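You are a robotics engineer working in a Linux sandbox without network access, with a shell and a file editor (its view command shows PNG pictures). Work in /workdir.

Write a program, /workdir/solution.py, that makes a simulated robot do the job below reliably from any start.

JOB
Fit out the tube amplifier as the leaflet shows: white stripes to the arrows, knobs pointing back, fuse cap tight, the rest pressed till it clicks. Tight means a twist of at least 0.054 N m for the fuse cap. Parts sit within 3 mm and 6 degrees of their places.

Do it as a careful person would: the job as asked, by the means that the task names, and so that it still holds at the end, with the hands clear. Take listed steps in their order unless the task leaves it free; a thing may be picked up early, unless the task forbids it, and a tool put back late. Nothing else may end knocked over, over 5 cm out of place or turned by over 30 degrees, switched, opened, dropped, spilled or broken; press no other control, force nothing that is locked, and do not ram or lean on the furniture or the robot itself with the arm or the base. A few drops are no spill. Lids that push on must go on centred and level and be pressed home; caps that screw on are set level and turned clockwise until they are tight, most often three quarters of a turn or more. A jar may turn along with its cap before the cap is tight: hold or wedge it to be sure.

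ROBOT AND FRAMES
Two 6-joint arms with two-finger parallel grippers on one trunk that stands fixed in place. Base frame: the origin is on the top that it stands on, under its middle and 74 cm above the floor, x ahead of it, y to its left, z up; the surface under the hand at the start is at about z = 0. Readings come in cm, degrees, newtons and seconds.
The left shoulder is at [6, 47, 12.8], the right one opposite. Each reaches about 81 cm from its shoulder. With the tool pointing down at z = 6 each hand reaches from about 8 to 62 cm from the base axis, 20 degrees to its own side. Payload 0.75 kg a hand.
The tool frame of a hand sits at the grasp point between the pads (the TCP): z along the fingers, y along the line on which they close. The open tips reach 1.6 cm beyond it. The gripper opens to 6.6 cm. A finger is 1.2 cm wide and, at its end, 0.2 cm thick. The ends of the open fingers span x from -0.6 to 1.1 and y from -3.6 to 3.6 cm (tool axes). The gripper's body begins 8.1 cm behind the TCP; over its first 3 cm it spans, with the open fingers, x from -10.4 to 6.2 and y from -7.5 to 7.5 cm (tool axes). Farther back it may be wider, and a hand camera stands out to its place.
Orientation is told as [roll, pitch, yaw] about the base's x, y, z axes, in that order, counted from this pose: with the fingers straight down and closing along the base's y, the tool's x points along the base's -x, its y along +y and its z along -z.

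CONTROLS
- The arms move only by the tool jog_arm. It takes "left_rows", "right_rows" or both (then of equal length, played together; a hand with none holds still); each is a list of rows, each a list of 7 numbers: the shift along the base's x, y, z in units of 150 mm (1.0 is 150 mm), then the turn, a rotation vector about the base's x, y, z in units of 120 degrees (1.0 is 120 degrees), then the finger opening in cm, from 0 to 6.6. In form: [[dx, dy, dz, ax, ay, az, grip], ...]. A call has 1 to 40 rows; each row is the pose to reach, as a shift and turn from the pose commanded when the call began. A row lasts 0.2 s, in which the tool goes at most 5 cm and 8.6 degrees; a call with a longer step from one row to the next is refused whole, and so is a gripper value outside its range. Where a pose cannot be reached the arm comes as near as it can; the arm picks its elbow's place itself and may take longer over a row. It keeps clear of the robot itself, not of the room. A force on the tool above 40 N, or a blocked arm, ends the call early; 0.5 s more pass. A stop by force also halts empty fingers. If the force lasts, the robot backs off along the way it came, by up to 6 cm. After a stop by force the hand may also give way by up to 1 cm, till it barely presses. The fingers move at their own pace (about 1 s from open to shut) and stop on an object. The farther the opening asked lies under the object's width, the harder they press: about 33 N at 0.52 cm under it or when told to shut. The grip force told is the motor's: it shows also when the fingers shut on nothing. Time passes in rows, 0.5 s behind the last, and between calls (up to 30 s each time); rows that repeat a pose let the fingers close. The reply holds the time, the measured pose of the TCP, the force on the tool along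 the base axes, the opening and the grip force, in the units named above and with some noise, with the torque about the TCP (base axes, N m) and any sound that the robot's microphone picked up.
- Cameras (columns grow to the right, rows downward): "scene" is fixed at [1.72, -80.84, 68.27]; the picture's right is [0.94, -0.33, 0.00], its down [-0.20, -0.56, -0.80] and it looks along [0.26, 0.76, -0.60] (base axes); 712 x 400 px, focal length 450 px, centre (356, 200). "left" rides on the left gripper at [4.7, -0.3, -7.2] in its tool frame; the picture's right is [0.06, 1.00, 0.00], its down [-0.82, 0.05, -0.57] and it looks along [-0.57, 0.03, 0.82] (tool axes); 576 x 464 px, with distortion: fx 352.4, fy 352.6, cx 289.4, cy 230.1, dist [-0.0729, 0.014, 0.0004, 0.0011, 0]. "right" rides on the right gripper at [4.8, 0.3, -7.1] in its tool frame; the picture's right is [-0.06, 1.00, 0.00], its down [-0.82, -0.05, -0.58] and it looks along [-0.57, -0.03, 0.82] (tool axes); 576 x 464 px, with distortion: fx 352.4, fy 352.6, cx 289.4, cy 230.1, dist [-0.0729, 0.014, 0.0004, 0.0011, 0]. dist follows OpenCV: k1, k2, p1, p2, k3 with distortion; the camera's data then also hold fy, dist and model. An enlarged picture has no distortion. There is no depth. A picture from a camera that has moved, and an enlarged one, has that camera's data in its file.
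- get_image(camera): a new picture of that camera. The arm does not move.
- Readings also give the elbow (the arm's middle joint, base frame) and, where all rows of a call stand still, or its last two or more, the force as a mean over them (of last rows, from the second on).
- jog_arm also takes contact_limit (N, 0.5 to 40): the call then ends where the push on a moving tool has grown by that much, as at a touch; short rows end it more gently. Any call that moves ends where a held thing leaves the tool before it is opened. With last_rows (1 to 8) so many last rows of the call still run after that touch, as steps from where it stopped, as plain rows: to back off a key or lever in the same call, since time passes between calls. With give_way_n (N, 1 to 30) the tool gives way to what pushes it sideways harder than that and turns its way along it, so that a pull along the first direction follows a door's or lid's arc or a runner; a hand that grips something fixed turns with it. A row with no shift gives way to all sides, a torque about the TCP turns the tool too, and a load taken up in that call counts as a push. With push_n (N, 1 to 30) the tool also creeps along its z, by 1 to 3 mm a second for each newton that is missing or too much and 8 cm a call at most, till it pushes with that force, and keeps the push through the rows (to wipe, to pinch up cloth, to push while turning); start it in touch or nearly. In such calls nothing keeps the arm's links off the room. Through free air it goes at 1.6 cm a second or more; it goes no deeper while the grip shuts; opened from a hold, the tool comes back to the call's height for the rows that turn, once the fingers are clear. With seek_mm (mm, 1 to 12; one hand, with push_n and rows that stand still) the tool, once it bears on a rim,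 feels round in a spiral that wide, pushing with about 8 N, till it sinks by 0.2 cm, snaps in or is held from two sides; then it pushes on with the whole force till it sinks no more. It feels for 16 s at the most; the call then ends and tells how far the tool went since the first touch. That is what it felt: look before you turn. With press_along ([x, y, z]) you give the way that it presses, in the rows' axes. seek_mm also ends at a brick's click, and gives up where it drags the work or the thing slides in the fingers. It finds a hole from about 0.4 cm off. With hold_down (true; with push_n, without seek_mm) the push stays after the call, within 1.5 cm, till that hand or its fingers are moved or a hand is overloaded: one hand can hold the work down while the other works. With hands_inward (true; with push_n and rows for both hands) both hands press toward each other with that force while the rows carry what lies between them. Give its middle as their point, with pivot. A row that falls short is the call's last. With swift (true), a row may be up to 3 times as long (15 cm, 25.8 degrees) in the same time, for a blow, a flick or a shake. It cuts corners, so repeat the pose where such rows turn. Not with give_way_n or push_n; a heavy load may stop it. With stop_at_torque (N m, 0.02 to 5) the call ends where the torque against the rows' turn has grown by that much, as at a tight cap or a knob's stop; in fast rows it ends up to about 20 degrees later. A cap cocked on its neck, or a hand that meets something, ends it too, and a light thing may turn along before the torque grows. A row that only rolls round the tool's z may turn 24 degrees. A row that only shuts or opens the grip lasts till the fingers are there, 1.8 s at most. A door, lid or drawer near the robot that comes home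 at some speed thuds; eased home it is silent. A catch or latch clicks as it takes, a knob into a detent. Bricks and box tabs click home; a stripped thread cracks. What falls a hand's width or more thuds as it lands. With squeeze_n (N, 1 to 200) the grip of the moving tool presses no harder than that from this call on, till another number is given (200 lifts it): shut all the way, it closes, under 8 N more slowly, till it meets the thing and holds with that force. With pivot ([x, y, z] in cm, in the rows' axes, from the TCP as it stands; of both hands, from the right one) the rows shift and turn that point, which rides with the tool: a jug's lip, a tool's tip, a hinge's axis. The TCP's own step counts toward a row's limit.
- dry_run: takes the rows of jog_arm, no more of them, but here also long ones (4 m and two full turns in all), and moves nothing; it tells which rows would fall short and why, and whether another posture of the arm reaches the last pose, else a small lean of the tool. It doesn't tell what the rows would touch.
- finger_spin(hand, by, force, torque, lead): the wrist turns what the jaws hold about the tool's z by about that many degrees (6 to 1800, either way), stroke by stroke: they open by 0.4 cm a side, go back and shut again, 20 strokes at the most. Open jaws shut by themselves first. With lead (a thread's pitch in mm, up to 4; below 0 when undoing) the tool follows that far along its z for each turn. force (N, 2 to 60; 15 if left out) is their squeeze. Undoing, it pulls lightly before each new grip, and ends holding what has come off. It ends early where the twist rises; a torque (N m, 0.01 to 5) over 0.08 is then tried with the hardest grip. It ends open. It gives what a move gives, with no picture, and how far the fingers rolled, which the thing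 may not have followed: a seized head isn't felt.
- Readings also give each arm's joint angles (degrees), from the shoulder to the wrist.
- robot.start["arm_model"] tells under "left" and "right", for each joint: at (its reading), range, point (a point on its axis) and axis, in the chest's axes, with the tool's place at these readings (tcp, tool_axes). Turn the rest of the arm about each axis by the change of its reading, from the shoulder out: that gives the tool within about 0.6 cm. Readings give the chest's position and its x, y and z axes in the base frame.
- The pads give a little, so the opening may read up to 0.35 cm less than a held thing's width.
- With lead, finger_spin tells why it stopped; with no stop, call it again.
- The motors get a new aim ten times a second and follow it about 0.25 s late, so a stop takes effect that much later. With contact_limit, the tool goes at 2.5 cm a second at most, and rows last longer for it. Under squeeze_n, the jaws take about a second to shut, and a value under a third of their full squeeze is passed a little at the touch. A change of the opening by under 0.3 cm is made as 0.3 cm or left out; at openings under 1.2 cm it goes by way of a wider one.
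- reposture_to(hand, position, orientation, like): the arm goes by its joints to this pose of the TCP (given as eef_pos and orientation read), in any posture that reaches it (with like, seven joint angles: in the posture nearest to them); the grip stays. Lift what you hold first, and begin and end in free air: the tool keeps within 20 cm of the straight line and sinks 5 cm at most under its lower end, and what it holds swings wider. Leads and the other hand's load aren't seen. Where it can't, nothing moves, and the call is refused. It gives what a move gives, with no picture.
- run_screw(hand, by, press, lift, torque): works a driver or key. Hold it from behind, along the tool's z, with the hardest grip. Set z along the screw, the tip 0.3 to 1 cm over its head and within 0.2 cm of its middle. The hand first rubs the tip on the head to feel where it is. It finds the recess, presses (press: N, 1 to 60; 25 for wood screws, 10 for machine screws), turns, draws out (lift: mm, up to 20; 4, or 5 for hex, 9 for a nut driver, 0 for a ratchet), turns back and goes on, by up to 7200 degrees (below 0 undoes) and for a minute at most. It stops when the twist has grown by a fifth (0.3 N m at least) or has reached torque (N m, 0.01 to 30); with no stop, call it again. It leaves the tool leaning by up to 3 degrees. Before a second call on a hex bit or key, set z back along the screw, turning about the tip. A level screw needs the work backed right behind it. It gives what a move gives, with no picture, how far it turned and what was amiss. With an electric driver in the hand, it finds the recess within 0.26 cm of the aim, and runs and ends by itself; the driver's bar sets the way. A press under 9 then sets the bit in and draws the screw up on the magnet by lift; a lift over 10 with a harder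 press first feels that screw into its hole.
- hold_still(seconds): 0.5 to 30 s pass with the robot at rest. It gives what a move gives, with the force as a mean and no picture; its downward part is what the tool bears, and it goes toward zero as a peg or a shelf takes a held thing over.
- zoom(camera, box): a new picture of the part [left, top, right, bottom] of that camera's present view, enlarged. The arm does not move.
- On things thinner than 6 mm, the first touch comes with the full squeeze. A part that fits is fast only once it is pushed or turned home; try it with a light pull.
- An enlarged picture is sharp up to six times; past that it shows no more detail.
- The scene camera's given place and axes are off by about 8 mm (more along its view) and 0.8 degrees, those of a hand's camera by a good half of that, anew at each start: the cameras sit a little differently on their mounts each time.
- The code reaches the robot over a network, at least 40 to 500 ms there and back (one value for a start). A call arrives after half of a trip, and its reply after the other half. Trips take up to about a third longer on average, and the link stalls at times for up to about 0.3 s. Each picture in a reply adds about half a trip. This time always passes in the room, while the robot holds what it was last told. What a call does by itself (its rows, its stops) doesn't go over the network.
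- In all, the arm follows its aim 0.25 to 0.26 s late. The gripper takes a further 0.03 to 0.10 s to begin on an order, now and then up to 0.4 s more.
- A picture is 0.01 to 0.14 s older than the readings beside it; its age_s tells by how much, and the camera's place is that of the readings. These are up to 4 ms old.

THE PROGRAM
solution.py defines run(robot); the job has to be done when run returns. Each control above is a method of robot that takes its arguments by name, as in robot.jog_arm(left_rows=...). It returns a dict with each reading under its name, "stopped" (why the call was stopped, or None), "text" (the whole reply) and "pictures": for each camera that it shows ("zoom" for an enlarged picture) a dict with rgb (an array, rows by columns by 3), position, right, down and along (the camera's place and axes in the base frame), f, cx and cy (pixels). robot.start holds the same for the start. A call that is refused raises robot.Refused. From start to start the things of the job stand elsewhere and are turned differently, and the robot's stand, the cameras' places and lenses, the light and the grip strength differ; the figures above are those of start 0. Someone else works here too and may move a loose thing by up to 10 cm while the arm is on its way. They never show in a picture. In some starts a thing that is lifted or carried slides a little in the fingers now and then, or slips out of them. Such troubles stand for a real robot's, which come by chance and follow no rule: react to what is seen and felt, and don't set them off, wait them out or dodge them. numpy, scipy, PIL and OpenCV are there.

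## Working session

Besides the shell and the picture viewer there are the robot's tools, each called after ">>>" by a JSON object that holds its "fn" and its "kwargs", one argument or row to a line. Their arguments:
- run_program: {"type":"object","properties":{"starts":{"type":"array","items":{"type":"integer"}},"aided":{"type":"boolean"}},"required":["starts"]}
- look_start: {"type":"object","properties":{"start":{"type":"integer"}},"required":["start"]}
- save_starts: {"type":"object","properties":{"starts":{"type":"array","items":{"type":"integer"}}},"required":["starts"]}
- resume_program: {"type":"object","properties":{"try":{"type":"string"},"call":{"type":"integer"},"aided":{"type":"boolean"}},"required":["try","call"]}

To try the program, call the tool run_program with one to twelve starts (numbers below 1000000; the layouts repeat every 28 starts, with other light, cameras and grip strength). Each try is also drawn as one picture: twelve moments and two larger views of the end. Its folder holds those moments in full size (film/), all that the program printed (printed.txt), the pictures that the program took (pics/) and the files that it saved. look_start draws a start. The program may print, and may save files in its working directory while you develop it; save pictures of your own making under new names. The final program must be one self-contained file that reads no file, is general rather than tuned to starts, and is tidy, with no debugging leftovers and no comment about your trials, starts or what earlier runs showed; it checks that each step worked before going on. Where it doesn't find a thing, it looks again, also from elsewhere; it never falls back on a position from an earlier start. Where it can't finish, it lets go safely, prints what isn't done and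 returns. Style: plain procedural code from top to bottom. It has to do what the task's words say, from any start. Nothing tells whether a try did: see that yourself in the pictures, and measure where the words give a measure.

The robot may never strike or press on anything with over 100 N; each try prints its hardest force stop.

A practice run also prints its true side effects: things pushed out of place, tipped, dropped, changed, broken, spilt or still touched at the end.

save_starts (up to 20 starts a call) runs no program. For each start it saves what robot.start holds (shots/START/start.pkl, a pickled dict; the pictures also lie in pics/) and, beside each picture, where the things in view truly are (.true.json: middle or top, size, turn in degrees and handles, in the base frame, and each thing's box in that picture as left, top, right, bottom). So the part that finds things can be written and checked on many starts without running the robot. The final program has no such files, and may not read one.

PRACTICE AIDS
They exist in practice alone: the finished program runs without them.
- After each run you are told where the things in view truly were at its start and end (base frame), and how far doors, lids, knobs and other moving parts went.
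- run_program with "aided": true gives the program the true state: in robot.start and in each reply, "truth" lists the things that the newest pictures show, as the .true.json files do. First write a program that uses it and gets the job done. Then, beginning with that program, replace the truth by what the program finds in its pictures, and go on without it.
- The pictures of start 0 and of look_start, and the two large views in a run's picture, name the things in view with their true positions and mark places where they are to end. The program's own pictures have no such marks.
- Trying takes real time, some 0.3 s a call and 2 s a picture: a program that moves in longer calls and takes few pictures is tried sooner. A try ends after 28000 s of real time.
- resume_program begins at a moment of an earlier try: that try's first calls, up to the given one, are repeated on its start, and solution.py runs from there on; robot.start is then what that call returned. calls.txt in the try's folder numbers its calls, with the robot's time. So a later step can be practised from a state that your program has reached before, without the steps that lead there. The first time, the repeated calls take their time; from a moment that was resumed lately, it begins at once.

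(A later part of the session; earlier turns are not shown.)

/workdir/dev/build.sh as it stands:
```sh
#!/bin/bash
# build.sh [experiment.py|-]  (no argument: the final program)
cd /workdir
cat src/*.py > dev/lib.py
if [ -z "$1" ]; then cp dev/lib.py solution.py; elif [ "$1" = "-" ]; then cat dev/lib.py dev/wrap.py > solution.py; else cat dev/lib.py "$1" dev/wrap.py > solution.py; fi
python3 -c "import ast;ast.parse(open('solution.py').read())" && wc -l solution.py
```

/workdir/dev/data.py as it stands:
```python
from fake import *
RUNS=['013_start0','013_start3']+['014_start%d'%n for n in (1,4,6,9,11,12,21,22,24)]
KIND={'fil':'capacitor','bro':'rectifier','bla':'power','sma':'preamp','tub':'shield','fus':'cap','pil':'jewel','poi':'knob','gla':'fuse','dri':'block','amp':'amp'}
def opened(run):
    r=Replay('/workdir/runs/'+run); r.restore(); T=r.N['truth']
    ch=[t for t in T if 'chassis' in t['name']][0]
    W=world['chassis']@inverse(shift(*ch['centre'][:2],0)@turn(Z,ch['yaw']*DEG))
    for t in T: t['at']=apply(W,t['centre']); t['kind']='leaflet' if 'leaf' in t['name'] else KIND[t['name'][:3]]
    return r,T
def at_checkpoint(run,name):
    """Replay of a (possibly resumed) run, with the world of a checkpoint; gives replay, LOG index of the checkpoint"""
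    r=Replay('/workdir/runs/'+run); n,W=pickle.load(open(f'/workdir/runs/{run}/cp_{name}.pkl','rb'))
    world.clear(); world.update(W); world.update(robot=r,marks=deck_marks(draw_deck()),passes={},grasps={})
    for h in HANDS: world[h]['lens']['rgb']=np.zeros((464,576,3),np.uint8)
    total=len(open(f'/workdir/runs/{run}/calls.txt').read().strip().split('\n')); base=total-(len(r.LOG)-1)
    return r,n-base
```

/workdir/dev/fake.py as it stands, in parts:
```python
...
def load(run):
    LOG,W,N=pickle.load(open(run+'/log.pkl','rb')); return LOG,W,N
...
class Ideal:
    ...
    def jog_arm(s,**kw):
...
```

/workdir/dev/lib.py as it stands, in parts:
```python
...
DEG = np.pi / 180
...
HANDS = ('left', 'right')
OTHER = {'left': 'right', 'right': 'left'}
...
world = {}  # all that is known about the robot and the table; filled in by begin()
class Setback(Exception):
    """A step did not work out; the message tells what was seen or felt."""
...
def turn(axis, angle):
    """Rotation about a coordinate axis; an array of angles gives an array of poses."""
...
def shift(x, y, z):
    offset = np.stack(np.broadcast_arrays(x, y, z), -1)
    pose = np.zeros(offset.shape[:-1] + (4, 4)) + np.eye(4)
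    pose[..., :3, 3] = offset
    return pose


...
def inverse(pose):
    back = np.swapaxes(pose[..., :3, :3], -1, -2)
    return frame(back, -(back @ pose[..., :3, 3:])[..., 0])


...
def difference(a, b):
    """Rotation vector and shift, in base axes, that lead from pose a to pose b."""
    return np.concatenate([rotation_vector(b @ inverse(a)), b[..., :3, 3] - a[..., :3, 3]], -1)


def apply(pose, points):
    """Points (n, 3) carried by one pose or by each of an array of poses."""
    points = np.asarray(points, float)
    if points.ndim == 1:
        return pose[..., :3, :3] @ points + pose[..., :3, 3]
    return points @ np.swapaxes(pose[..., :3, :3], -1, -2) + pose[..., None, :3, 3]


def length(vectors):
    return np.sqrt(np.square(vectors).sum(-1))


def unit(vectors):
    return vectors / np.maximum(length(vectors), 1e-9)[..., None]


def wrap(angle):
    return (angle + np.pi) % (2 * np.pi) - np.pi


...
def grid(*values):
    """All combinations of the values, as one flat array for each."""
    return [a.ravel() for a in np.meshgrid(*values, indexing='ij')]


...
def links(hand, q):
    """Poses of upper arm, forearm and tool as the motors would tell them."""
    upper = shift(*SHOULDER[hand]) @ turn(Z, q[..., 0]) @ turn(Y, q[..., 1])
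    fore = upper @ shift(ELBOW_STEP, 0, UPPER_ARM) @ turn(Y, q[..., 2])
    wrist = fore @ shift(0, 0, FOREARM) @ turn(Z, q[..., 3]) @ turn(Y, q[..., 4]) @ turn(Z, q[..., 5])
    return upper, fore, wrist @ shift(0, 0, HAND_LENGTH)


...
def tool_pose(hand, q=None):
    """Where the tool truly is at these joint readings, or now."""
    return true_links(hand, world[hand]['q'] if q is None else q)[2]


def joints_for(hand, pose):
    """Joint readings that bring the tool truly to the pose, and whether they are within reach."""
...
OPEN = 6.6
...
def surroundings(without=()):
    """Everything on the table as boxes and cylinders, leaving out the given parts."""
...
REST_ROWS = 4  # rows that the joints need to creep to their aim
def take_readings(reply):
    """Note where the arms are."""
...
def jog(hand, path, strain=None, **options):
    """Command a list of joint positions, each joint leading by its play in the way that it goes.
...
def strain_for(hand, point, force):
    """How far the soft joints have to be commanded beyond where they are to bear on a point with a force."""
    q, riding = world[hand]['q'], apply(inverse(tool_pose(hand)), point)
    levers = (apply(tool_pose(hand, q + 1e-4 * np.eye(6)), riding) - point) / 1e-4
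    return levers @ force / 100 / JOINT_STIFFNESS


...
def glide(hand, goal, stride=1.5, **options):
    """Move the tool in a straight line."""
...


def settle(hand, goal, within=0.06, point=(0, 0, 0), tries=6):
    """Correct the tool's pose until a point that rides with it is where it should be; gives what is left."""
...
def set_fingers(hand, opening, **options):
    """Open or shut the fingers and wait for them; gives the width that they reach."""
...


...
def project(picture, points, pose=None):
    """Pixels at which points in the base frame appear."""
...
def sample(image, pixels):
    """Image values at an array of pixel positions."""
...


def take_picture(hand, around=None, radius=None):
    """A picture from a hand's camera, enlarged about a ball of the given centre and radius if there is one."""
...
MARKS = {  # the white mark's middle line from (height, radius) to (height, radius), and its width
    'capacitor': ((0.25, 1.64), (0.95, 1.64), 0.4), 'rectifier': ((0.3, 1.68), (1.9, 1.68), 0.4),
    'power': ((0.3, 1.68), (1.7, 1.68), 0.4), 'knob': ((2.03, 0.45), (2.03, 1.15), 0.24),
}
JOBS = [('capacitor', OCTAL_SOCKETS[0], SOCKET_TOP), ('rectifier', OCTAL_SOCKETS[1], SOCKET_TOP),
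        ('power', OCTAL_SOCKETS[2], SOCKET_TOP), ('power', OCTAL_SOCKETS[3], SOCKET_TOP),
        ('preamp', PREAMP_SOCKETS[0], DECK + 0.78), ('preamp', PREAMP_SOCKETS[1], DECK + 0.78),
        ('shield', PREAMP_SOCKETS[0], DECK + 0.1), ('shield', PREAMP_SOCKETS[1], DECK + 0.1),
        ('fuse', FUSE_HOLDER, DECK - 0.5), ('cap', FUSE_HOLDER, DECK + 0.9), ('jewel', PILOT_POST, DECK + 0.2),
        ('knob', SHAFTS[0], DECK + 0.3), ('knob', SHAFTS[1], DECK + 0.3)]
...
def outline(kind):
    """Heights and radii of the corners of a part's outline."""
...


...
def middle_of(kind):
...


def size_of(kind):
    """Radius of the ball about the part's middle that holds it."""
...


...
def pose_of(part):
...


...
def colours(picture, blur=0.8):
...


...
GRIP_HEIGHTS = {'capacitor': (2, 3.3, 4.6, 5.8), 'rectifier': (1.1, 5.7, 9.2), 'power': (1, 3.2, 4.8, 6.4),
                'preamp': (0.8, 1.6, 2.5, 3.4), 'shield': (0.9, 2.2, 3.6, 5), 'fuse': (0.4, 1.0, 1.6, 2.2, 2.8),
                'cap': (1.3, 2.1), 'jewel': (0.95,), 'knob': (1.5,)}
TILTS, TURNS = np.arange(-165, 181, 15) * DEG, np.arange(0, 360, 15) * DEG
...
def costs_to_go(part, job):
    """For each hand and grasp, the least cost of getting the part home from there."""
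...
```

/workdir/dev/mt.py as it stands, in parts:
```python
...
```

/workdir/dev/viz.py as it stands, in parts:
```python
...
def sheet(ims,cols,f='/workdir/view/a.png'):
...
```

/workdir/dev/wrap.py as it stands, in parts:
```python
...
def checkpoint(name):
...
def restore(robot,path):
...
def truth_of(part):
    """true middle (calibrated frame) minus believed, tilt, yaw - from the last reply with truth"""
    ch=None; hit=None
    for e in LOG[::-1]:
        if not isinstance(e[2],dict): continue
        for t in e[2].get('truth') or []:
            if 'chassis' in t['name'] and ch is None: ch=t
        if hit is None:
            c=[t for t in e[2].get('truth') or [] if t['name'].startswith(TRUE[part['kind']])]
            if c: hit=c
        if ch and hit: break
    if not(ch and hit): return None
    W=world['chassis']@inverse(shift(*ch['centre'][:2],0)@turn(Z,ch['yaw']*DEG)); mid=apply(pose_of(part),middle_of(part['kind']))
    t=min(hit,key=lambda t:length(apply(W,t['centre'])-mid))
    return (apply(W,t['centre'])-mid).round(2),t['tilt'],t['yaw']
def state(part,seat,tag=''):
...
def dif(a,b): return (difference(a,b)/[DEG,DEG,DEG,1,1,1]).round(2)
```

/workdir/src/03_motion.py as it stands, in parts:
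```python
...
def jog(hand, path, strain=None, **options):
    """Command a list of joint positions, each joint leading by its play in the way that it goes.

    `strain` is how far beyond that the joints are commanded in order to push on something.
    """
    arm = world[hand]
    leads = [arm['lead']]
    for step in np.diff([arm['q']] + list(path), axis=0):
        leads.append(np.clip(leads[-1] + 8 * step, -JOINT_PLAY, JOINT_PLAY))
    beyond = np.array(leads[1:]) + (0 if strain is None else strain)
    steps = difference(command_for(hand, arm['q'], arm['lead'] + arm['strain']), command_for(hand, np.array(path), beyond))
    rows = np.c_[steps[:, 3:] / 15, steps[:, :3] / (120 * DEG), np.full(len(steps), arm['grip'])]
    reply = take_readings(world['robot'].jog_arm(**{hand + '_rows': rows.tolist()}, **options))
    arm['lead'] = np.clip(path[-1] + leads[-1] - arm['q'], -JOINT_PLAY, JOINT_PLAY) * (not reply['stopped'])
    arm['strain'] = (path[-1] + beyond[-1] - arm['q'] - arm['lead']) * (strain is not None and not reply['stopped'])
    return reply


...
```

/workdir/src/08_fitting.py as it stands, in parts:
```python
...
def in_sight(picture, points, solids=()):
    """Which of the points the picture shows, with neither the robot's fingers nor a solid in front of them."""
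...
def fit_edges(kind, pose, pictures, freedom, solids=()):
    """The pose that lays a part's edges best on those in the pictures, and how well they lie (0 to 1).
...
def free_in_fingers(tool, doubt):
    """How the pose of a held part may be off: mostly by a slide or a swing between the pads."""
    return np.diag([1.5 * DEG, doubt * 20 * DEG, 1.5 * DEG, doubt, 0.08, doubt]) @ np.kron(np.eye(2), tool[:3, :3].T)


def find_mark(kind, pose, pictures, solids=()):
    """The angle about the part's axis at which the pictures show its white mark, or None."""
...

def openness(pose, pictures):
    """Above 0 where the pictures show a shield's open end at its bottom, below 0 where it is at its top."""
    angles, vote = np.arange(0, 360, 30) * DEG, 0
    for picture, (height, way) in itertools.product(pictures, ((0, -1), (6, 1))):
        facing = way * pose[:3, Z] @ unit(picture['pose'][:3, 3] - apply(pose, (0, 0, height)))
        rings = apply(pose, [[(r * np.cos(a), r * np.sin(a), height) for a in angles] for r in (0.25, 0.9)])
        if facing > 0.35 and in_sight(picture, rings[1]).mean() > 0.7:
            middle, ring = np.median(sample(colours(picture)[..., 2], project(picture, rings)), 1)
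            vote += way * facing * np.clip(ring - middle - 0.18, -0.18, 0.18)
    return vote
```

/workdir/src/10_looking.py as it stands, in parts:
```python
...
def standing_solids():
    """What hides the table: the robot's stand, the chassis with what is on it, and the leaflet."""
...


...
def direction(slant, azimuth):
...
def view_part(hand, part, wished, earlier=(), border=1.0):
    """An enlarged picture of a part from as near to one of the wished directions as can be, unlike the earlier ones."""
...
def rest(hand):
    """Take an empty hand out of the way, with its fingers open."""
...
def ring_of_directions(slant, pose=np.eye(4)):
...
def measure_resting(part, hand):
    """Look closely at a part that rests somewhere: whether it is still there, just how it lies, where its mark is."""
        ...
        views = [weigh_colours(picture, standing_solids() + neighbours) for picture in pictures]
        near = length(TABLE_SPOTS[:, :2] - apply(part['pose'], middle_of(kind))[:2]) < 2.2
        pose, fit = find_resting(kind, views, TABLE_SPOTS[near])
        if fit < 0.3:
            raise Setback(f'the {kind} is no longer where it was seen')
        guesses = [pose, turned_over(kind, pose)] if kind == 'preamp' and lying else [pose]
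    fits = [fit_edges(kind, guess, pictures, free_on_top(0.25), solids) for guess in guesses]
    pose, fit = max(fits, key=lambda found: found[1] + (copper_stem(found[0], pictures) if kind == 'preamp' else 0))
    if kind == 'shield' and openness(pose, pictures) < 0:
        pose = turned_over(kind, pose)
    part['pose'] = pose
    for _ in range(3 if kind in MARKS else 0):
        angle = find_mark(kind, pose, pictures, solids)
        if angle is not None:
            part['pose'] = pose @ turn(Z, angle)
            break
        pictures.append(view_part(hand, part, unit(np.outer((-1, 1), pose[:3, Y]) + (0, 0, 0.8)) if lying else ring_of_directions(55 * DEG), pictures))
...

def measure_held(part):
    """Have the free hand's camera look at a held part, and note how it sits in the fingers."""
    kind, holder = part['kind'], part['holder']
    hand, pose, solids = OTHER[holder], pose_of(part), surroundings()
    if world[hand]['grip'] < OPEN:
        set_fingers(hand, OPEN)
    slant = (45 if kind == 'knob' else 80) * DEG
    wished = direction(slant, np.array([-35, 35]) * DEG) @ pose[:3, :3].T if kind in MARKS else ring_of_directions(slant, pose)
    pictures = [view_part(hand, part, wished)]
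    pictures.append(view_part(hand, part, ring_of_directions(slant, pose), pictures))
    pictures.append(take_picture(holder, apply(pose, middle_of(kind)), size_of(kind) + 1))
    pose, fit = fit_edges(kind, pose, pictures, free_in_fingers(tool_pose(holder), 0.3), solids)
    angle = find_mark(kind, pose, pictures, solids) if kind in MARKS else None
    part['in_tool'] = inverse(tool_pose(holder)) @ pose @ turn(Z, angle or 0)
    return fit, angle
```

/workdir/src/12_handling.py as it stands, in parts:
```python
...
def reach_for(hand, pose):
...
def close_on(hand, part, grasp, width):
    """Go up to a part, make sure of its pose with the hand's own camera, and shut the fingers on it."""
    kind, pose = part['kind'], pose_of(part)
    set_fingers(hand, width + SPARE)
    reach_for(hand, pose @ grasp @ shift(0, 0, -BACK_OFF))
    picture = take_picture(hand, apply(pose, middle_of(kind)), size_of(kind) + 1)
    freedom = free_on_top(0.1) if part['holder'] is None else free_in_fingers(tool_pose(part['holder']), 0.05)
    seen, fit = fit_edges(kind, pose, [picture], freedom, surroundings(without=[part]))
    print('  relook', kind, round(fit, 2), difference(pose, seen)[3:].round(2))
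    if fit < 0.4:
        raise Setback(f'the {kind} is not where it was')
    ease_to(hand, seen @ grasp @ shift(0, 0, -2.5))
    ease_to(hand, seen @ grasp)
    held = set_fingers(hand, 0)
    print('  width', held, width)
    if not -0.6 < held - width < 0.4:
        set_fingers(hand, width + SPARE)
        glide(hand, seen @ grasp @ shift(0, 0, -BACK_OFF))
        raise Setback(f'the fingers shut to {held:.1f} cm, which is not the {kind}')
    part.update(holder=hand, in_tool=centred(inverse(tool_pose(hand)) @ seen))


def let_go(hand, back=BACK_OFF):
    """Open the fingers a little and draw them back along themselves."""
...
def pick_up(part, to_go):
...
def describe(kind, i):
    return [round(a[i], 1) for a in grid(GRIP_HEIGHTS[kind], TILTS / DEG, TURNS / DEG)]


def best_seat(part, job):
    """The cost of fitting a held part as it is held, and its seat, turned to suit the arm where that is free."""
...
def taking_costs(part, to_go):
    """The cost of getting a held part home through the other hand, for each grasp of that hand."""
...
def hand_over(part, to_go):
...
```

```bash
cd /workdir && python3 - <<'E'
p='src/10_looking.py'; s=open(p).read()
old=s[s.index("def measure_held"):]
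new='''def measure_held(part):
    """Have the free hand's camera look at a held part, and note how it sits in the fingers."""
    kind, holder = part['kind'], part['holder']
    hand, pose, solids = OTHER[holder], pose_of(part), surroundings()
    if world[hand]['grip'] < OPEN:
        set_fingers(hand, OPEN)
    slant = (45 if kind == 'knob' else 80) * DEG
    wished = direction(slant, np.array([-35, 35]) * DEG) @ pose[:3, :3].T if kind in MARKS else ring_of_directions(slant, pose)
    pictures = [view_part(hand, part, wished)]
    pictures.append(view_part(hand, part, ring_of_directions(slant, pose), pictures))
    pictures.append(take_picture(holder, apply(pose, middle_of(kind)), size_of(kind) + 1))
    tool = tool_pose(holder)
    for picture in pictures:
        picture['pose'] = tool @ inverse(tool_pose(holder, picture['stance'][holder][0])) @ picture['pose']
    for doubt in (0.25, 0.25, 0.6, 0.6):
        pose, fit = fit_edges(kind, pose_of(part), pictures, free_in_fingers(tool, doubt), solids)
        if fit > 0.6:
            break
    angle = find_mark(kind, pose, pictures, solids) if kind in MARKS else None
    part['in_tool'] = inverse(tool) @ pose @ turn(Z, angle or 0)
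    return round(float(fit), 2), angle and round(float(angle / DEG), 1)


'''
s=s.replace(old,new); open(p,'w').write(s)
p='src/08_fitting.py'; s=open(p).read()
s=s.replace("doubt, 0.08, doubt])","doubt, min(doubt, 0.12), doubt])"); open(p,'w').write(s)
p='src/12_handling.py'; s=open(p).read()
s=s.replace("held - width < 0.4","held - width < 0.6")
s=s.replace("return [round(a[i], 1) for a in grid(GRIP_HEIGHTS[kind], TILTS / DEG, TURNS / DEG)]","return '/'.join(f'{a[i]:.3g}' for a in grid(GRIP_HEIGHTS[kind], TILTS / DEG, TURNS / DEG))")
open(p,'w').write(s)
E
cat > src/13_seating.py <<'E'
# ---------------------------------------------------------------- seating

ENTRY = {'capacitor': 1.35, 'rectifier': 1.35, 'power': 1.35, 'preamp': 0.7, 'shield': 5.6, 'fuse': 2.55, 'cap': 1.15,
         'jewel': 0.8, 'knob': 1.25}  # how high over its seat a part can first touch


def over(part, seat, height, aside=(0, 0)):
    """The tool pose that holds a part over its seat."""
    return shift(*aside, height) @ seat @ inverse(part['in_tool'])


def lower_end(part):
    return np.array([0, 0, outline(part['kind'])[0][0]])


def from_seat(part, seat):
    """How far the lower end of a part is from where it is to be."""
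    return apply(pose_of(part), lower_end(part)) - apply(seat, lower_end(part))


def find_way_in(part, seat):
    """Dab a held part down at the likeliest spot not yet tried until it sinks in instead of landing on a rim."""
    hand, entry, end = part['holder'], ENTRY[part['kind']], apply(part['in_tool'], lower_end(part))
    spots = np.c_[(*grid(np.arange(-0.4, 0.41, 0.04), np.arange(-0.4, 0.41, 0.04)),)]
    caught = np.exp(-(length(spots[:, None] - spots) / 0.12) ** 2)
    belief = (1 + (length(spots) / 0.13) ** 2) ** -2
    for _ in range(24):
        aside = spots[(caught @ belief).argmax()]
        glide(hand, over(part, seat, entry + 0.25, aside), stride=0.5)
        settle(hand, over(part, seat, entry + 0.25, aside), 0.06, end, tries=3)
        glide(hand, over(part, seat, entry - 0.45, aside), stride=0.25)
        off = from_seat(part, seat)
        print('  dab', aside.round(2), off.round(2), world[hand]['force'][Z])
        if off[Z] < entry - 0.2:
            return off[:2]
        belief = belief * (1 - 0.85 * np.exp(-(length(spots - off[:2]) / 0.12) ** 2))
    raise Setback(f"the {part['kind']} does not find its way in")


def press(hand, home, point, most):
    """Push the tool straight down towards a pose until something snaps in, or up to a force; tells whether it snapped."""
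    arm, snapped, trace = world[hand], False, []
    for _ in range(45):
        height, push = (apply(tool_pose(hand), point) - apply(home, point))[Z], arm['force'][Z]
        trace.append(f'{height:.2f}:{push:.0f}')
        if snapped or push > most or height < -0.8:
            break
        step, more = (0.08, 3.0) if push > 4 else (np.clip(height / 4, 0.25, 0.8), 0.0)
        strain = arm['strain'] + strain_for(hand, apply(tool_pose(hand), point), np.array([0, 0, -more]))
        reply = jog(hand, [joints_for(hand, shift(0, 0, height - step) @ home)[0]] * REST_ROWS, strain)
        snapped = 'snap' in reply.get('heard', '')
        if reply['stopped']:
            break
    print('  ', ' '.join(trace))
    jog(hand, [arm['q']] * REST_ROWS)
    return snapped


E
cat > dev/e8.py <<'E'
def trial(n):
    job=JOBS[n]; kind=job[0]; print('==',n,kind)
    part=[p for p in world['parts'] if p['kind']==kind and not p['fitted']][0]
    h='left' if part['pose'][Y,3]>0 else 'right'; rest(OTHER[h])
    print('  rest fit',round(measure_resting(part,h),2),truth_of(part))
    to_go=costs_to_go(part,job)
    pick_up(part,to_go)
    for _ in range(3):
        cost,seat=best_seat(part,job)
        if cost<taking_costs(part,to_go).min(): break
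        hand_over(part,to_go)
    hand=part['holder']; arm=world[hand]; cost,seat=best_seat(part,job)
    reach_for(hand,over(part,seat,ENTRY[kind]+1.4))
    before=pose_of(part)
    print('  held',measure_held(part),dif(before,pose_of(part)),truth_of(part))
    if kind not in MARKS: seat=best_seat(part,job)[1]
    checkpoint(f'hover{n}')
    if kind=='cap': raise Setback('cap')
    aside=find_way_in(part,seat)
    press(hand,over(part,seat,0,aside),apply(part['in_tool'],lower_end(part)),6 if kind=='fuse' else 32)
    take_picture(OTHER[hand],apply(seat,middle_of(kind)),size_of(kind)+1)
    part.update(holder=None,pose=seat,fitted=True)
    let_go(hand,3)
    take_picture(OTHER[hand],apply(seat,middle_of(kind)),size_of(kind)+1); print('  end',truth_of(part))
    for hh in HANDS: rest(hh)
def experiment(robot):
    restore(robot,'016_start0/cp_surveyed.pkl')
    for n in (4,5,6,7,8,10,11,12,0,1,2,3,9):
        checkpoint(f'job{n}')
        try: trial(n)
        except Setback as e:
            print('SETBACK',e)
            if 'left the tool' not in str(e): return
            for p in world['parts']:
                if p['holder']: world['parts'].remove(p); break
            for hh in HANDS: rest(hh)
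E
python3 - <<'E'
p='/workdir/dev/wrap.py'; s=open(p).read()
s=s.replace("W=world['chassis']@inverse(","W=world['chassis']@shift(-.1,.3,0)@inverse(")
s=s.replace("return (apply(W,t['centre'])-mid).round(2),t['tilt'],t['yaw']","return f\"{(apply(W,t['centre'])-mid).round(2)} t{t['tilt']} y{t['yaw']:.0f}\"")
open(p,'w').write(s)
E
dev/build.sh dev/e8.py
```

```text
1877 solution.py
```

>>> {"fn": "resume_program", "kwargs": {
  "try": "016_start0",
  "call": 86,
  "aided": true
}}

```text
start 0: the program ran to its end; ended at 412 s after 108 calls; force stops 0; side effects: none; picture: runs/025_start0/film.png
truly, at the start (base frame, cm): amplifier chassis middle [26.2, -7.9, 5.9], turned -90.0 degrees; filter capacitor middle [3.2, 14.8, 1.8], turned 171.0 degrees; brown-based rectifier tube middle [29.6, 37.3, 2.1], turned -75.0 degrees; black-based power tube middle [44.5, 12.7, 1.6], turned 1.0 degrees; black-based power tube middle [43.8, -3.6, 1.6], turned -173.0 degrees; small preamp tube middle [23.8, 42.3, 1.0], turned 7.0 degrees; small preamp tube middle [42.8, 29.4, 1.0], turned 47.0 degrees; tube shield middle [27.4, -33.0, 1.4], turned 84.0 degrees; tube shield middle [37.3, -44.6, 1.4], turned -74.0 degrees; fuse cap middle [18.7, -37.1, 1.4], turned 50.0 degrees; pilot lamp jewel middle [4.3, -12.3, 0.9], turned 55.0 degrees; pointer knob middle [41.9, -19.4, 1.0], turned 128.0 degrees; pointer knob middle [17.4, -30.4, 1.0], turned -108.0 degrees; drilled tube block middle [29.0, 24.5, 1.0], turned -90.0 degrees; amplifier leaflet middle [59.9, -2.6, 13.3], turned -89.0 degrees
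truly, at the end (base frame, cm): amplifier chassis middle [26.2, -7.9, 5.9], turned -90.0 degrees; brown-based rectifier tube middle [29.6, 37.3, 2.1], turned -75.0 degrees; black-based power tube middle [44.5, 12.7, 1.6], turned 1.0 degrees; small preamp tube middle [23.8, 42.3, 1.0], turned 7.0 degrees; small preamp tube middle [26.0, 4.9, 8.1], turned 180.0 degrees; tube shield middle [27.4, -33.0, 1.4], turned 84.0 degrees; tube shield middle [37.3, -44.6, 1.4], turned -74.0 degrees; fuse cap middle [18.7, -37.1, 1.4], turned 50.0 degrees; pilot lamp jewel middle [4.3, -12.3, 0.9], turned 55.0 degrees; pointer knob middle [41.9, -19.4, 1.0], turned 128.0 degrees; pointer knob middle [17.4, -30.4, 1.0], turned -108.0 degrees; drilled tube block middle [29.0, 24.5, 1.0], turned -90.0 degrees
checkpoint job4 call 86
== 4 preamp
  rest fit 0.74 [ 0.25 -0.15  0.  ] t90 y47
  pick left 3.4/-45/0 3.1
  relook preamp 0.7 [-0.04 -0.09  0.07]
  width 1.92 2.08
  held (0.77, None) [-0.97 -1.01 -0.12 -0.27  0.19  0.06] [ 0.24  0.01 -0.04] t0 y149
checkpoint hover4 call 118
  dab [-0. -0.] [ 0.16 -0.07  0.69] 5.6
  dab [-0. -0.] [ 0.15 -0.05  0.55] 6.5
  dab [-0.04 -0.  ] [-0.03 -0.14  0.66] 3.9
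  dab [-0.04  0.04] [ 0.02 -0.12  0.62] 4.3
  dab [-0.04  0.04] [-0.02 -0.02  0.68] 3.2
  dab [-0.04  0.08] [ 0.09 -0.03  0.51] 6.7
  dab [-0.04  0.08] [-0.1   0.04  0.63] 3.3
  dab [-0.    0.12] [0.16 0.12 0.56] 8.5
  dab [-0.04  0.12] [ 0.09 -0.    0.6 ] 4.2
  dab [-0.04  0.16] [0.04 0.09 0.56] 3.0
  dab [-0.12  0.12] [0.01 0.07 0.49] 2.5
  [91 jog_arm] None heard: snap
   0.49:2 0.48:4 0.46:9 0.18:7 0.13:14 0.12:15 0.02:18
  end [0.1  0.1  0.02] t0 y180
checkpoint job5 call 189
== 5 preamp
  rest fit 0.76 [0.34 0.05 0.02] t90 y7
SETBACK there is no way to take the preamp
calls 109 cpu 8
```

```bash
cd /workdir && cat > dev/e9.py <<'E'
def experiment(robot):
    restore(robot,'016_start0/cp_hover.pkl')
    h='right'; glide(h,shift(0,0,4)@tool_pose(h)); q0=world[h]['q']; qc=q0.copy()
    def go(c,m,w):
        nonlocal qc
        new=q0+np.array(m)*c*DEG; d=difference(links(h,qc)[2],links(h,new+np.outer([w,-w,w,0,0],np.eye(6)[5])*DEG)[2]); qc=new
        r=take_readings(robot.jog_arm(right_rows=np.c_[d[:,3:]/15,d[:,:3]/120/DEG,np.zeros(len(d))].tolist()))
        return np.r_[c,(world[h]['q']-q0)/DEG]
    cs=np.r_[np.arange(0,1.7,.1),np.arange(1.5,.7,-.1)]
    for m,w in (([1,1,1,0,0,0],1),([0,0,0,1,1,0],1),([0,0,0,1,1,0],.35)):
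        go(0,m,w); D=np.array([go(c,m,w) for c in cs])
        for d in D.T: print(' '.join(f'{100*x:.0f}' for x in d))
E
dev/build.sh dev/e9.py
```

```text
1853 solution.py
```

>>> {"fn": "resume_program", "kwargs": {
  "try": "016_start0",
  "call": 144
}}

```text
start 0: the program ran to its end; ended at 487 s after 79 calls; force stops 0; side effects: amp can is still touched; picture: runs/026_start0/film.png
truly, at the start (base frame, cm): amplifier chassis middle [26.2, -7.9, 5.9], turned -90.0 degrees; filter capacitor middle [3.2, 14.8, 1.8], turned 171.0 degrees; brown-based rectifier tube middle [29.6, 37.3, 2.1], turned -75.0 degrees; black-based power tube middle [44.5, 12.7, 1.6], turned 1.0 degrees; black-based power tube middle [43.8, -3.6, 1.6], turned -173.0 degrees; small preamp tube middle [23.8, 42.3, 1.0], turned 7.0 degrees; small preamp tube middle [42.8, 29.4, 1.0], turned 47.0 degrees; tube shield middle [27.4, -33.0, 1.4], turned 84.0 degrees; tube shield middle [37.3, -44.6, 1.4], turned -74.0 degrees; fuse cap middle [18.7, -37.1, 1.4], turned 50.0 degrees; pilot lamp jewel middle [4.3, -12.3, 0.9], turned 55.0 degrees; pointer knob middle [41.9, -19.4, 1.0], turned 128.0 degrees; pointer knob middle [17.4, -30.4, 1.0], turned -108.0 degrees; drilled tube block middle [29.0, 24.5, 1.0], turned -90.0 degrees; amplifier leaflet middle [59.9, -2.6, 13.3], turned -89.0 degrees
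truly, at the end (base frame, cm): amplifier chassis middle [26.2, -7.9, 5.9], turned -90.0 degrees; filter capacitor middle [32.4, -17.9, 16.9], turned -93.0 degrees; brown-based rectifier tube middle [29.6, 37.3, 2.1], turned -75.0 degrees; black-based power tube middle [44.5, 12.7, 1.6], turned 1.0 degrees; black-based power tube middle [43.8, -3.6, 1.6], turned -173.0 degrees; small preamp tube middle [23.8, 42.3, 1.0], turned 7.0 degrees; tube shield middle [27.4, -33.0, 1.4], turned 84.0 degrees; tube shield middle [37.3, -44.6, 1.4], turned -74.0 degrees; fuse cap middle [18.7, -37.1, 1.4], turned 50.0 degrees; pilot lamp jewel middle [4.3, -12.3, 0.9], turned 55.0 degrees; pointer knob middle [41.9, -19.4, 1.0], turned 128.0 degrees; pointer knob middle [17.4, -30.4, 1.0], turned -108.0 degrees; amplifier leaflet middle [59.9, -2.6, 13.3], turned -89.0 degrees
0 10 20 30 40 50 60 70 80 90 100 110 120 130 140 150 160 150 140 130 120 110 100 90 80
2 0 1 20 39 56 60 70 70 90 89 103 116 117 138 149 151 152 155 154 154 133 128 115 99
-12 -15 -19 -23 -25 -21 -23 -17 -12 -12 -8 1 3 34 38 35 34 46 44 46 46 44 41 37 42
-55 -65 -62 -59 -50 -57 -12 -18 -23 -2 11 10 28 30 30 85 91 84 90 85 83 76 75 76 66
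0 13 14 7 7 -7 14 8 15 1 8 9 -5 9 9 5 10 -3 -11 -3 -4 10 25 16 9
42 25 25 34 42 31 -5 44 23 32 6 41 36 16 40 25 25 22 -3 20 21 29 21 2 -2
40 17 18 28 36 34 38 48 48 39 18 51 46 27 17 49 20 43 37 35 24 2 47 15 -1
0 10 20 30 40 50 60 70 80 90 100 110 120 130 140 150 160 150 140 130 120 110 100 90 80
34 35 36 29 30 28 33 29 31 26 28 27 27 29 25 27 29 26 26 29 30 26 28 25 26
-3 -8 -11 -19 -25 -20 -27 -25 -27 -30 -36 -36 -38 -37 -40 -39 -39 -42 -47 -47 -49 -47 -45 -44 -48
-46 -46 -49 -52 -50 -64 -61 -67 -71 -71 -68 -69 -70 -74 -76 -78 -80 -79 -74 -78 -76 -87 -88 -91 -90
14 15 22 35 43 50 57 65 101 100 107 122 115 137 144 145 145 152 152 130 130 109 94 93 79
24 28 41 38 49 78 75 101 113 130 111 154 151 160 172 174 175 184 198 181 168 170 155 156 132
51 32 42 34 34 21 25 50 29 25 37 34 34 54 40 51 53 51 40 45 36 62 45 33 65
0 10 20 30 40 50 60 70 80 90 100 110 120 130 140 150 160 150 140 130 120 110 100 90 80
25 25 23 23 23 23 29 24 29 31 28 28 29 30 29 30 31 31 31 31 28 28 30 28 28
-50 -50 -52 -52 -54 -54 -53 -50 -55 -53 -54 -54 -55 -57 -55 -54 -54 -53 -56 -56 -54 -58 -57 -60 -58
-86 -84 -85 -85 -84 -82 -83 -87 -81 -86 -87 -87 -86 -84 -88 -90 -90 -88 -85 -86 -93 -89 -89 -89 -92
27 27 20 20 20 70 64 71 64 94 100 100 100 100 130 130 129 129 129 129 136 107 101 107 107
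25 22 61 61 62 66 87 95 88 147 142 142 142 141 185 185 171 170 169 171 182 139 147 143 143
30 30 27 27 28 24 30 25 30 38 36 36 37 38 34 35 36 36 37 36 33 35 38 35 35
calls 80 cpu 1
```

```bash
cd /workdir && python3 - <<'E'
p='src/13_seating.py'; s=open(p).read()
old=s[s.index("def find_way_in"):]
new='''def press(hand, home, point, most, until=-0.8):
    """Push a point of the tool straight down towards where a pose puts it, and tell whether something snapped in.

    It stops at the snap, at the force `most` or at the height `until`, and leaves the push on.
    """
    arm, snapped, trace = world[hand], False, []
    for _ in range(45):
        now = apply(tool_pose(hand), point)
        height, push = now[Z] - apply(home, point)[Z], arm['force'][Z]
        trace.append(f'{height:.2f}:{push:.0f}' + ('' if length((now - apply(home, point))[:2]) < 0.1 else f'({length((now - apply(home, point))[:2]):.2f})'))
        if snapped or push > most or height < until:
            break
        step, more = (0.08, 3.0) if push > 4 else (np.clip((height - until) / 4, 0.25, 0.8), 0.0)
        strain = arm['strain'] + strain_for(hand, now, np.array([0, 0, -more]))
        reply = jog(hand, [joints_for(hand, shift(0, 0, height - step) @ home)[0]] * REST_ROWS, strain)
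        snapped = 'snap' in reply.get('heard', '')
        if reply['stopped']:
            break
    print('  ', ' '.join(trace))
    return snapped


def ease_off(hand):
    jog(hand, [world[hand]['q']] * REST_ROWS)


def find_way_in(part, seat, force):
    """Dab a held part down at the likeliest spot not yet tried until it sinks in instead of landing on a rim."""
    hand, entry, end = part['holder'], ENTRY[part['kind']], apply(part['in_tool'], lower_end(part))
    spots = np.c_[(*grid(np.arange(-0.4, 0.41, 0.04), np.arange(-0.4, 0.41, 0.04)),)]
    caught = np.exp(-(length(spots[:, None] - spots) / 0.12) ** 2)
    belief = (1 + (length(spots) / 0.13) ** 2) ** -2
    for _ in range(20):
        aside = spots[(caught @ belief).argmax()]
        settle(hand, over(part, seat, entry + 0.25, aside), 0.07, end, tries=4)
        snapped = press(hand, over(part, seat, 0, aside), end, force, entry - 0.3)
        off = from_seat(part, seat)
        if snapped or off[Z] < entry - 0.18:
            return off[:2], snapped
        belief = belief * (1 - 0.85 * np.exp(-(length(spots - off[:2]) / 0.12) ** 2))
        glide(hand, over(part, seat, entry + 0.25, off[:2]))
    raise Setback(f"the {part['kind']} does not find its way in")


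'''
s=s.replace(old,new); open(p,'w').write(s)
p='dev/e8.py'; s=open(p).read()
s=s.replace("""    aside=find_way_in(part,seat)
    press(""","""    aside,snapped=find_way_in(part,seat,6 if kind=='fuse' else 11)
    if not snapped: press(""").replace("    take_picture(OTHER[hand],apply(seat,middle_of(kind)),size_of(kind)+1)\n    part.update","    ease_off(hand); take_picture(OTHER[hand],apply(seat,middle_of(kind)),size_of(kind)+1)\n    part.update")
s=s.replace("016_start0/cp_surveyed.pkl","025_start0/cp_job5.pkl").replace("(4,5,6,7,8,10,11,12,0,1,2,3,9)","(6,8,10,11,12,0,1,2,3,9)")
open(p,'w').write(s)
E
dev/build.sh dev/e8.py
```

```text
1883 solution.py
```

>>> {"fn": "resume_program", "kwargs": {
  "try": "025_start0",
  "call": 189,
  "aided": true
}}

```text
start 0: the program ran to its end; ended at 493 s after 42 calls; force stops 0; side effects: amp shield1 is still touched; picture: runs/027_start0/film.png
truly, at the start (base frame, cm): amplifier chassis middle [26.2, -7.9, 5.9], turned -90.0 degrees; filter capacitor middle [3.2, 14.8, 1.8], turned 171.0 degrees; brown-based rectifier tube middle [29.6, 37.3, 2.1], turned -75.0 degrees; black-based power tube middle [44.5, 12.7, 1.6], turned 1.0 degrees; black-based power tube middle [43.8, -3.6, 1.6], turned -173.0 degrees; small preamp tube middle [23.8, 42.3, 1.0], turned 7.0 degrees; small preamp tube middle [42.8, 29.4, 1.0], turned 47.0 degrees; tube shield middle [27.4, -33.0, 1.4], turned 84.0 degrees; tube shield middle [37.3, -44.6, 1.4], turned -74.0 degrees; fuse cap middle [18.7, -37.1, 1.4], turned 50.0 degrees; pilot lamp jewel middle [4.3, -12.3, 0.9], turned 55.0 degrees; pointer knob middle [41.9, -19.4, 1.0], turned 128.0 degrees; pointer knob middle [17.4, -30.4, 1.0], turned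 -108.0 degrees; drilled tube block middle [29.0, 24.5, 1.0], turned -90.0 degrees; amplifier leaflet middle [59.9, -2.6, 13.3], turned -89.0 degrees
truly, at the end (base frame, cm): amplifier chassis middle [26.2, -7.9, 5.9], turned -90.0 degrees; filter capacitor middle [3.2, 14.8, 1.8], turned 171.0 degrees; brown-based rectifier tube middle [29.6, 37.3, 2.1], turned -75.0 degrees; black-based power tube middle [44.5, 12.7, 1.6], turned 1.0 degrees; black-based power tube middle [43.8, -3.6, 1.6], turned -173.0 degrees; small preamp tube middle [23.8, 42.3, 1.0], turned 7.0 degrees; small preamp tube middle [26.0, 4.9, 8.1], turned 180.0 degrees; tube shield middle [27.4, -33.0, 1.4], turned 84.0 degrees; tube shield middle [26.0, 4.9, 13.4], turned 179.0 degrees; fuse cap middle [18.7, -37.1, 1.4], turned 50.0 degrees; pilot lamp jewel middle [4.3, -12.3, 0.9], turned 55.0 degrees; pointer knob middle [41.9, -19.4, 1.0], turned 128.0 degrees; pointer knob middle [17.4, -30.4, 1.0], turned -108.0 degrees; drilled tube block middle [29.0, 24.5, 1.0], turned -90.0 degrees; amplifier leaflet middle [59.9, -2.6, 13.3], turned -89.0 degrees
checkpoint job6 call 189
== 6 shield
  rest fit 0.65 [-0.17  0.02  0.04] t90 y-74
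  pick right 2.2/-45/0 2.6
  relook shield 0.74 [ 0.03 -0.06  0.01]
  width 2.76 2.8
  held (0.79, None) [-0.02 -0.72  0.01  0.02  0.16  0.21] [ 0.13 -0.04 -0.02] t179 y179
checkpoint hover6 call 214
   5.79:-1 5.44:1(0.17) 5.41:0 5.36:2 5.18:1
   5.18:1 5.13:11 5.13:10 5.14:14 5.13:18 5.12:20 5.12:22 5.12:30 5.12:35
REFUSED jog_arm row 1 steps farther than a row can; nothing moved
Traceback (most recent call last):
  File "solution.py", line 1850, in run
    try: _main(Proxy(robot))
         ~~~~~^^^^^^^^^^^^^^
  File "solution.py", line 1813, in experiment
    try: trial(n)
         ~~~~~^^^
  File "solution.py", line 1804, in trial
    ease_off(hand); take_picture(OTHER[hand],apply(seat,middle_of(kind)),size_of(kind)+1)
    ~~~~~~~~^^^^^^
  File "solution.py", line 1763, in ease_off
    jog(hand, [world[hand]['q']] * REST_ROWS)
    ~~~^^^^^^^^^^^^^^^^^^^^^^^^^^^^^^^^^^^^^^
  File "solution.py", line 349, in jog
    reply = take_readings(world['robot'].jog_arm(**{hand + '_rows': rows.tolist()}, **options))
                          ~~~~~~~~~~~~~~~~~~~~~~^^^^^^^^^^^^^^^^^^^^^^^^^^^^^^^^^^^^^^^^^^^^^^
  File "solution.py", line 1834, in call
    try: r=getattr(s._r,name)(**kw)
           ~~~~~~~~~~~~~~~~~~^^^^^^
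Refused: row 1 steps farther than a row can; nothing moved

calls 43 cpu 5
```

```bash
cd /workdir && rm -f view/a.png; python3 dev/mt.py view/a.png 3 -s 0.9 $(ls runs/027_start0/pics/*zoom*.png | sort -V | tail -6)
```

```text
(no output)
```

View /workdir/view/a.png

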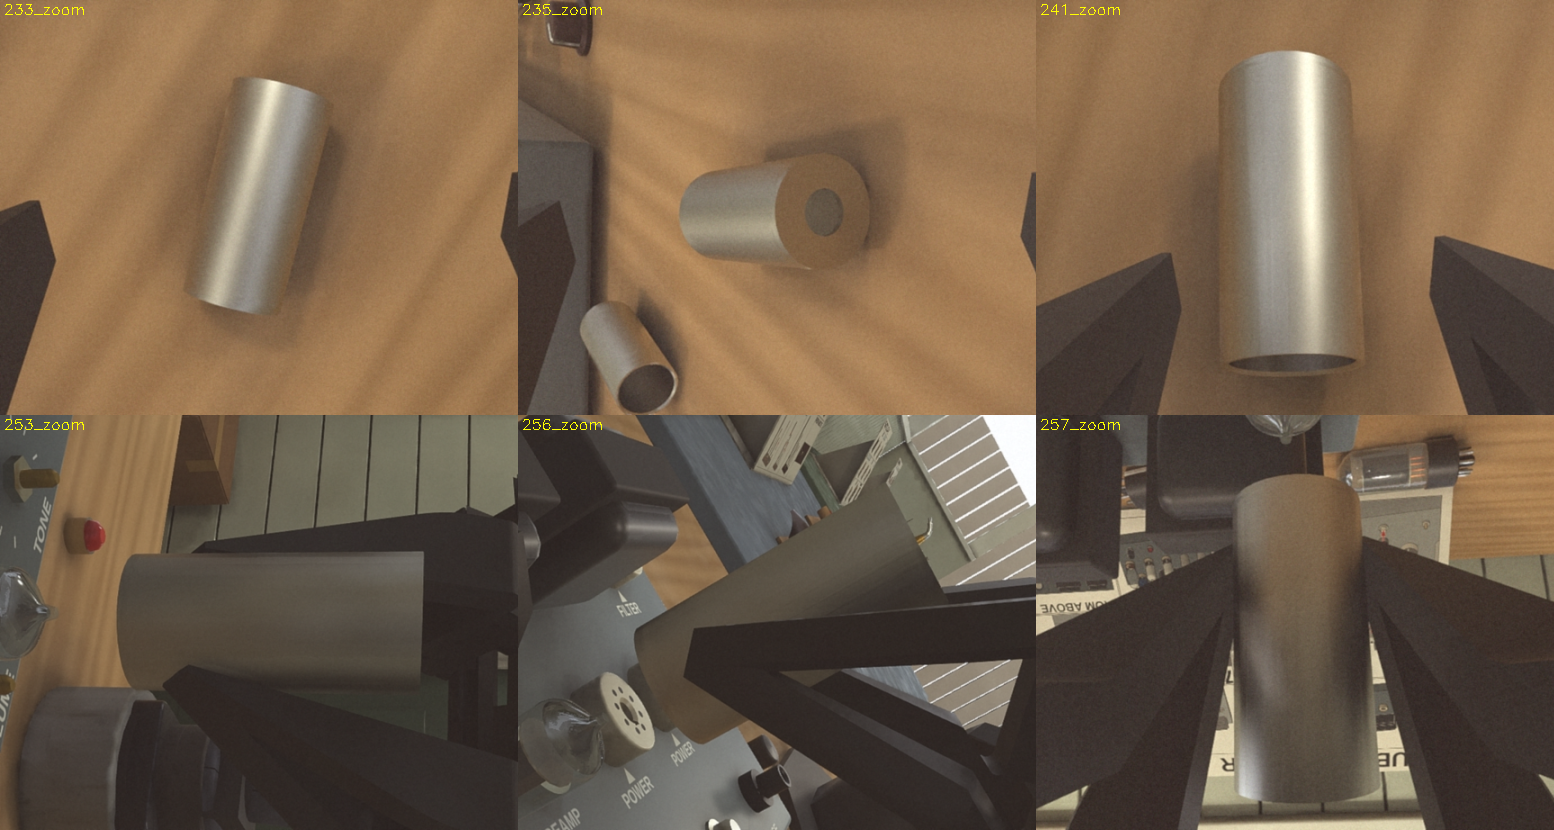

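```bash
cd /workdir && cat dev/t27.py | head -20; python3 - <<'E'
import pickle
d=pickle.load(open('/workdir/dev/fit2.pkl','rb')); print(type(d),len(d)); x=d[0] if isinstance(d,list) else list(d.items())[0]; print(str(x)[:600])
E
```

```text
from viz import *
r,T=opened('014_start9'); P=[r.picture(i) for i in list(r.F)[:30]]; C=world['chassis']; ims=[]
tg=apply(C,(-5,7,9)); ok=[p for p in P if inside(p,project(p,tg),90) and not robot_mask(p)[tuple(project(p,tg).astype(int)[::-1])]]
d=np.array([unit(apply(inverse(C),p['pose'][:3,3])-(-5,7,9)) for p in ok]); pick=[d[:,2].argmax(),d[:,0].argmax(),d[:,0].argmin(),d[:,1].argmin()]
for i in pick:
    p=ok[i]; k=2.0; c=project(p,tg); M=np.array([[k,0,430-k*c[0]],[0,k,300-k*c[1]]]); im=cv2.warpAffine(np.clip((p['rgb']-25.)*2.2,0,255).astype(np.uint8),M,(860,600),flags=cv2.INTER_CUBIC)
    for s in [s for s in chassis_solids(C) if not s['round']]:
        cs=np.c_[(*grid(*[(-1,1)]*3),)]; px=(project(p,apply(s['pose'],cs*s['half']))-c)*k+(430,300)
        for a in range(8):
            for b in range(a):
                if abs(cs[a]-cs[b]).sum()==2: cv2.line(im,tuple(px[a].astype(int)),tuple(px[b].astype(int)),(0,255,0),1,cv2.LINE_AA)
    ims.append(im); print(d[i])
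sheet(ims,2)
<class 'dict'> 106
(('014_start1', 91), ('power', array([[ 2.33758033e-02, -6.54028329e-01, -7.56108800e-01,
         4.13085976e+01],
       [-8.46912800e-03, -7.56417875e-01,  6.54033846e-01,
        -5.74583683e-01],
       [-9.99690875e-01, -8.88498431e-03, -2.32209251e-02,
         1.72448836e+00],
       [ 0.00000000e+00,  0.00000000e+00,  0.00000000e+00,
         1.00000000e+00]]), [91, 93], {'name': 'black-based power tube', 'centre': [39.3, 1.3, 1.6], 'size': [3.3, 3.3, 9.6], 'yaw': -138.0, 'tilt': 91, 'foot_top_z': [-0.4, 3.6], 'at': array([38.55080384,  1.77745517,  1.6       ]), 'kind': 'power'}, np.
```

```bash
cd /workdir && cat > dev/t35.py <<'E'
from viz import *
F=pickle.load(open('fit2.pkl','rb')); ims=[]; last=None
a=np.arange(0,360,15)*DEG
for (run,i),v in F.items():
    if v[0]!='shield': continue
    if run!=last: r,T=opened(run); last=run
    pose=v[1]
    for j in v[2]:
        p=r.picture(j)
        for height,way in ((0,-1),(6,1)):
            c=apply(pose,(0,0,height)); facing=way*pose[:3,Z]@unit(p['pose'][:3,3]-c)
            if facing<.3: continue
            ring=lambda rr: sample(colours(p)/np.float32([.4,.5,1]),project(p,apply(pose,np.c_[rr*np.cos(a),rr*np.sin(a),height+0*a])))
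            small=length(np.median(ring(.75)-ring(.35),0)); ctl=length(np.median(ring(1.1)-ring(.75),0))
            px=project(p,c); h=p['f']*2/length(c-p['pose'][:3,3]); k=90/h
            im=cv2.warpAffine(p['rgb'],np.array([[k,0,90-k*px[0]],[0,k,90-k*px[1]]]),(180,180))
            cv2.putText(im,f'{small:.2f} {ctl:.2f} f{facing:.1f}',(3,15),0,.5,(0,255,0),1); ims.append(im)
sheet(ims,8)
E
rm -f view/a.png; cd dev && OMP_NUM_THREADS=1 python3 t35.py
```

```text
(no output)
```

View /workdir/view/a.png

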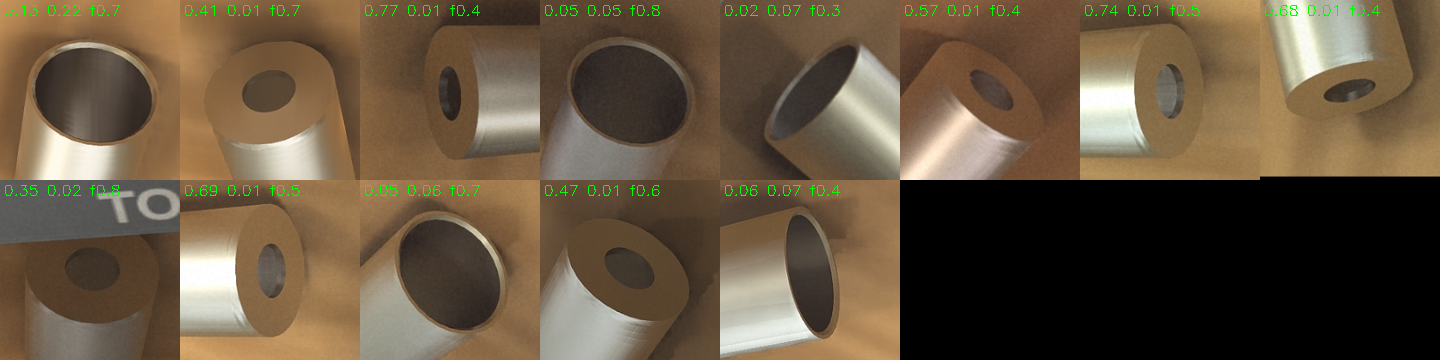

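```bash
cd /workdir && python3 - <<'E'
p='src/08_fitting.py'; s=open(p).read()
old=s[s.index("def openness"):]
new='''def small_hole(pose, pictures):
    """Above 0 where the pictures show a shield's small hole at its top, below 0 where it is at its bottom."""
    angles, vote = np.arange(0, 360, 15) * DEG, 0
    for picture, (height, way) in itertools.product(pictures, ((0, -1), (6, 1))):
        facing = way * pose[:3, Z] @ unit(picture['pose'][:3, 3] - apply(pose, (0, 0, height)))
        rings = apply(pose, [[(r * np.cos(a), r * np.sin(a), height) for a in angles] for r in (0.35, 0.75, 1.1)])
        if facing > 0.3 and in_sight(picture, rings[1], standing_solids()).mean() > 0.8:
            shades = sample(colours(picture) / np.float32([0.4, 0.5, 1]), project(picture, rings))
            at_rim, beyond = length(np.median(np.diff(shades, axis=0), 1))
            vote += way * np.clip(at_rim - beyond - 0.12, -0.12, 0.12)
    return vote


'''
s=s.replace(old,new); open(p,'w').write(s)
p='src/10_looking.py'; s=open(p).read()
s=s.replace("openness(pose","small_hole(pose"); open(p,'w').write(s)
p='src/03_motion.py'; s=open(p).read()
s=s.replace("""    beyond = np.array(leads[1:]) + (0 if strain is None else strain)
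""","""    ramp = np.minimum(np.arange(1, len(path) + 1) / max(len(path) - 2, 1), 1)[:, None]
    beyond = leads[1:] + arm['strain'] + ramp * ((0 if strain is None else strain) - arm['strain'])
""")
open(p,'w').write(s)
p='src/13_seating.py'; s=open(p).read()
s=s.replace("jog(hand, [world[hand]['q']] * REST_ROWS)","jog(hand, [world[hand]['q']] * 2 * REST_ROWS)"); open(p,'w').write(s)
E
dev/build.sh dev/e8.py
```

```text
1885 solution.py
```

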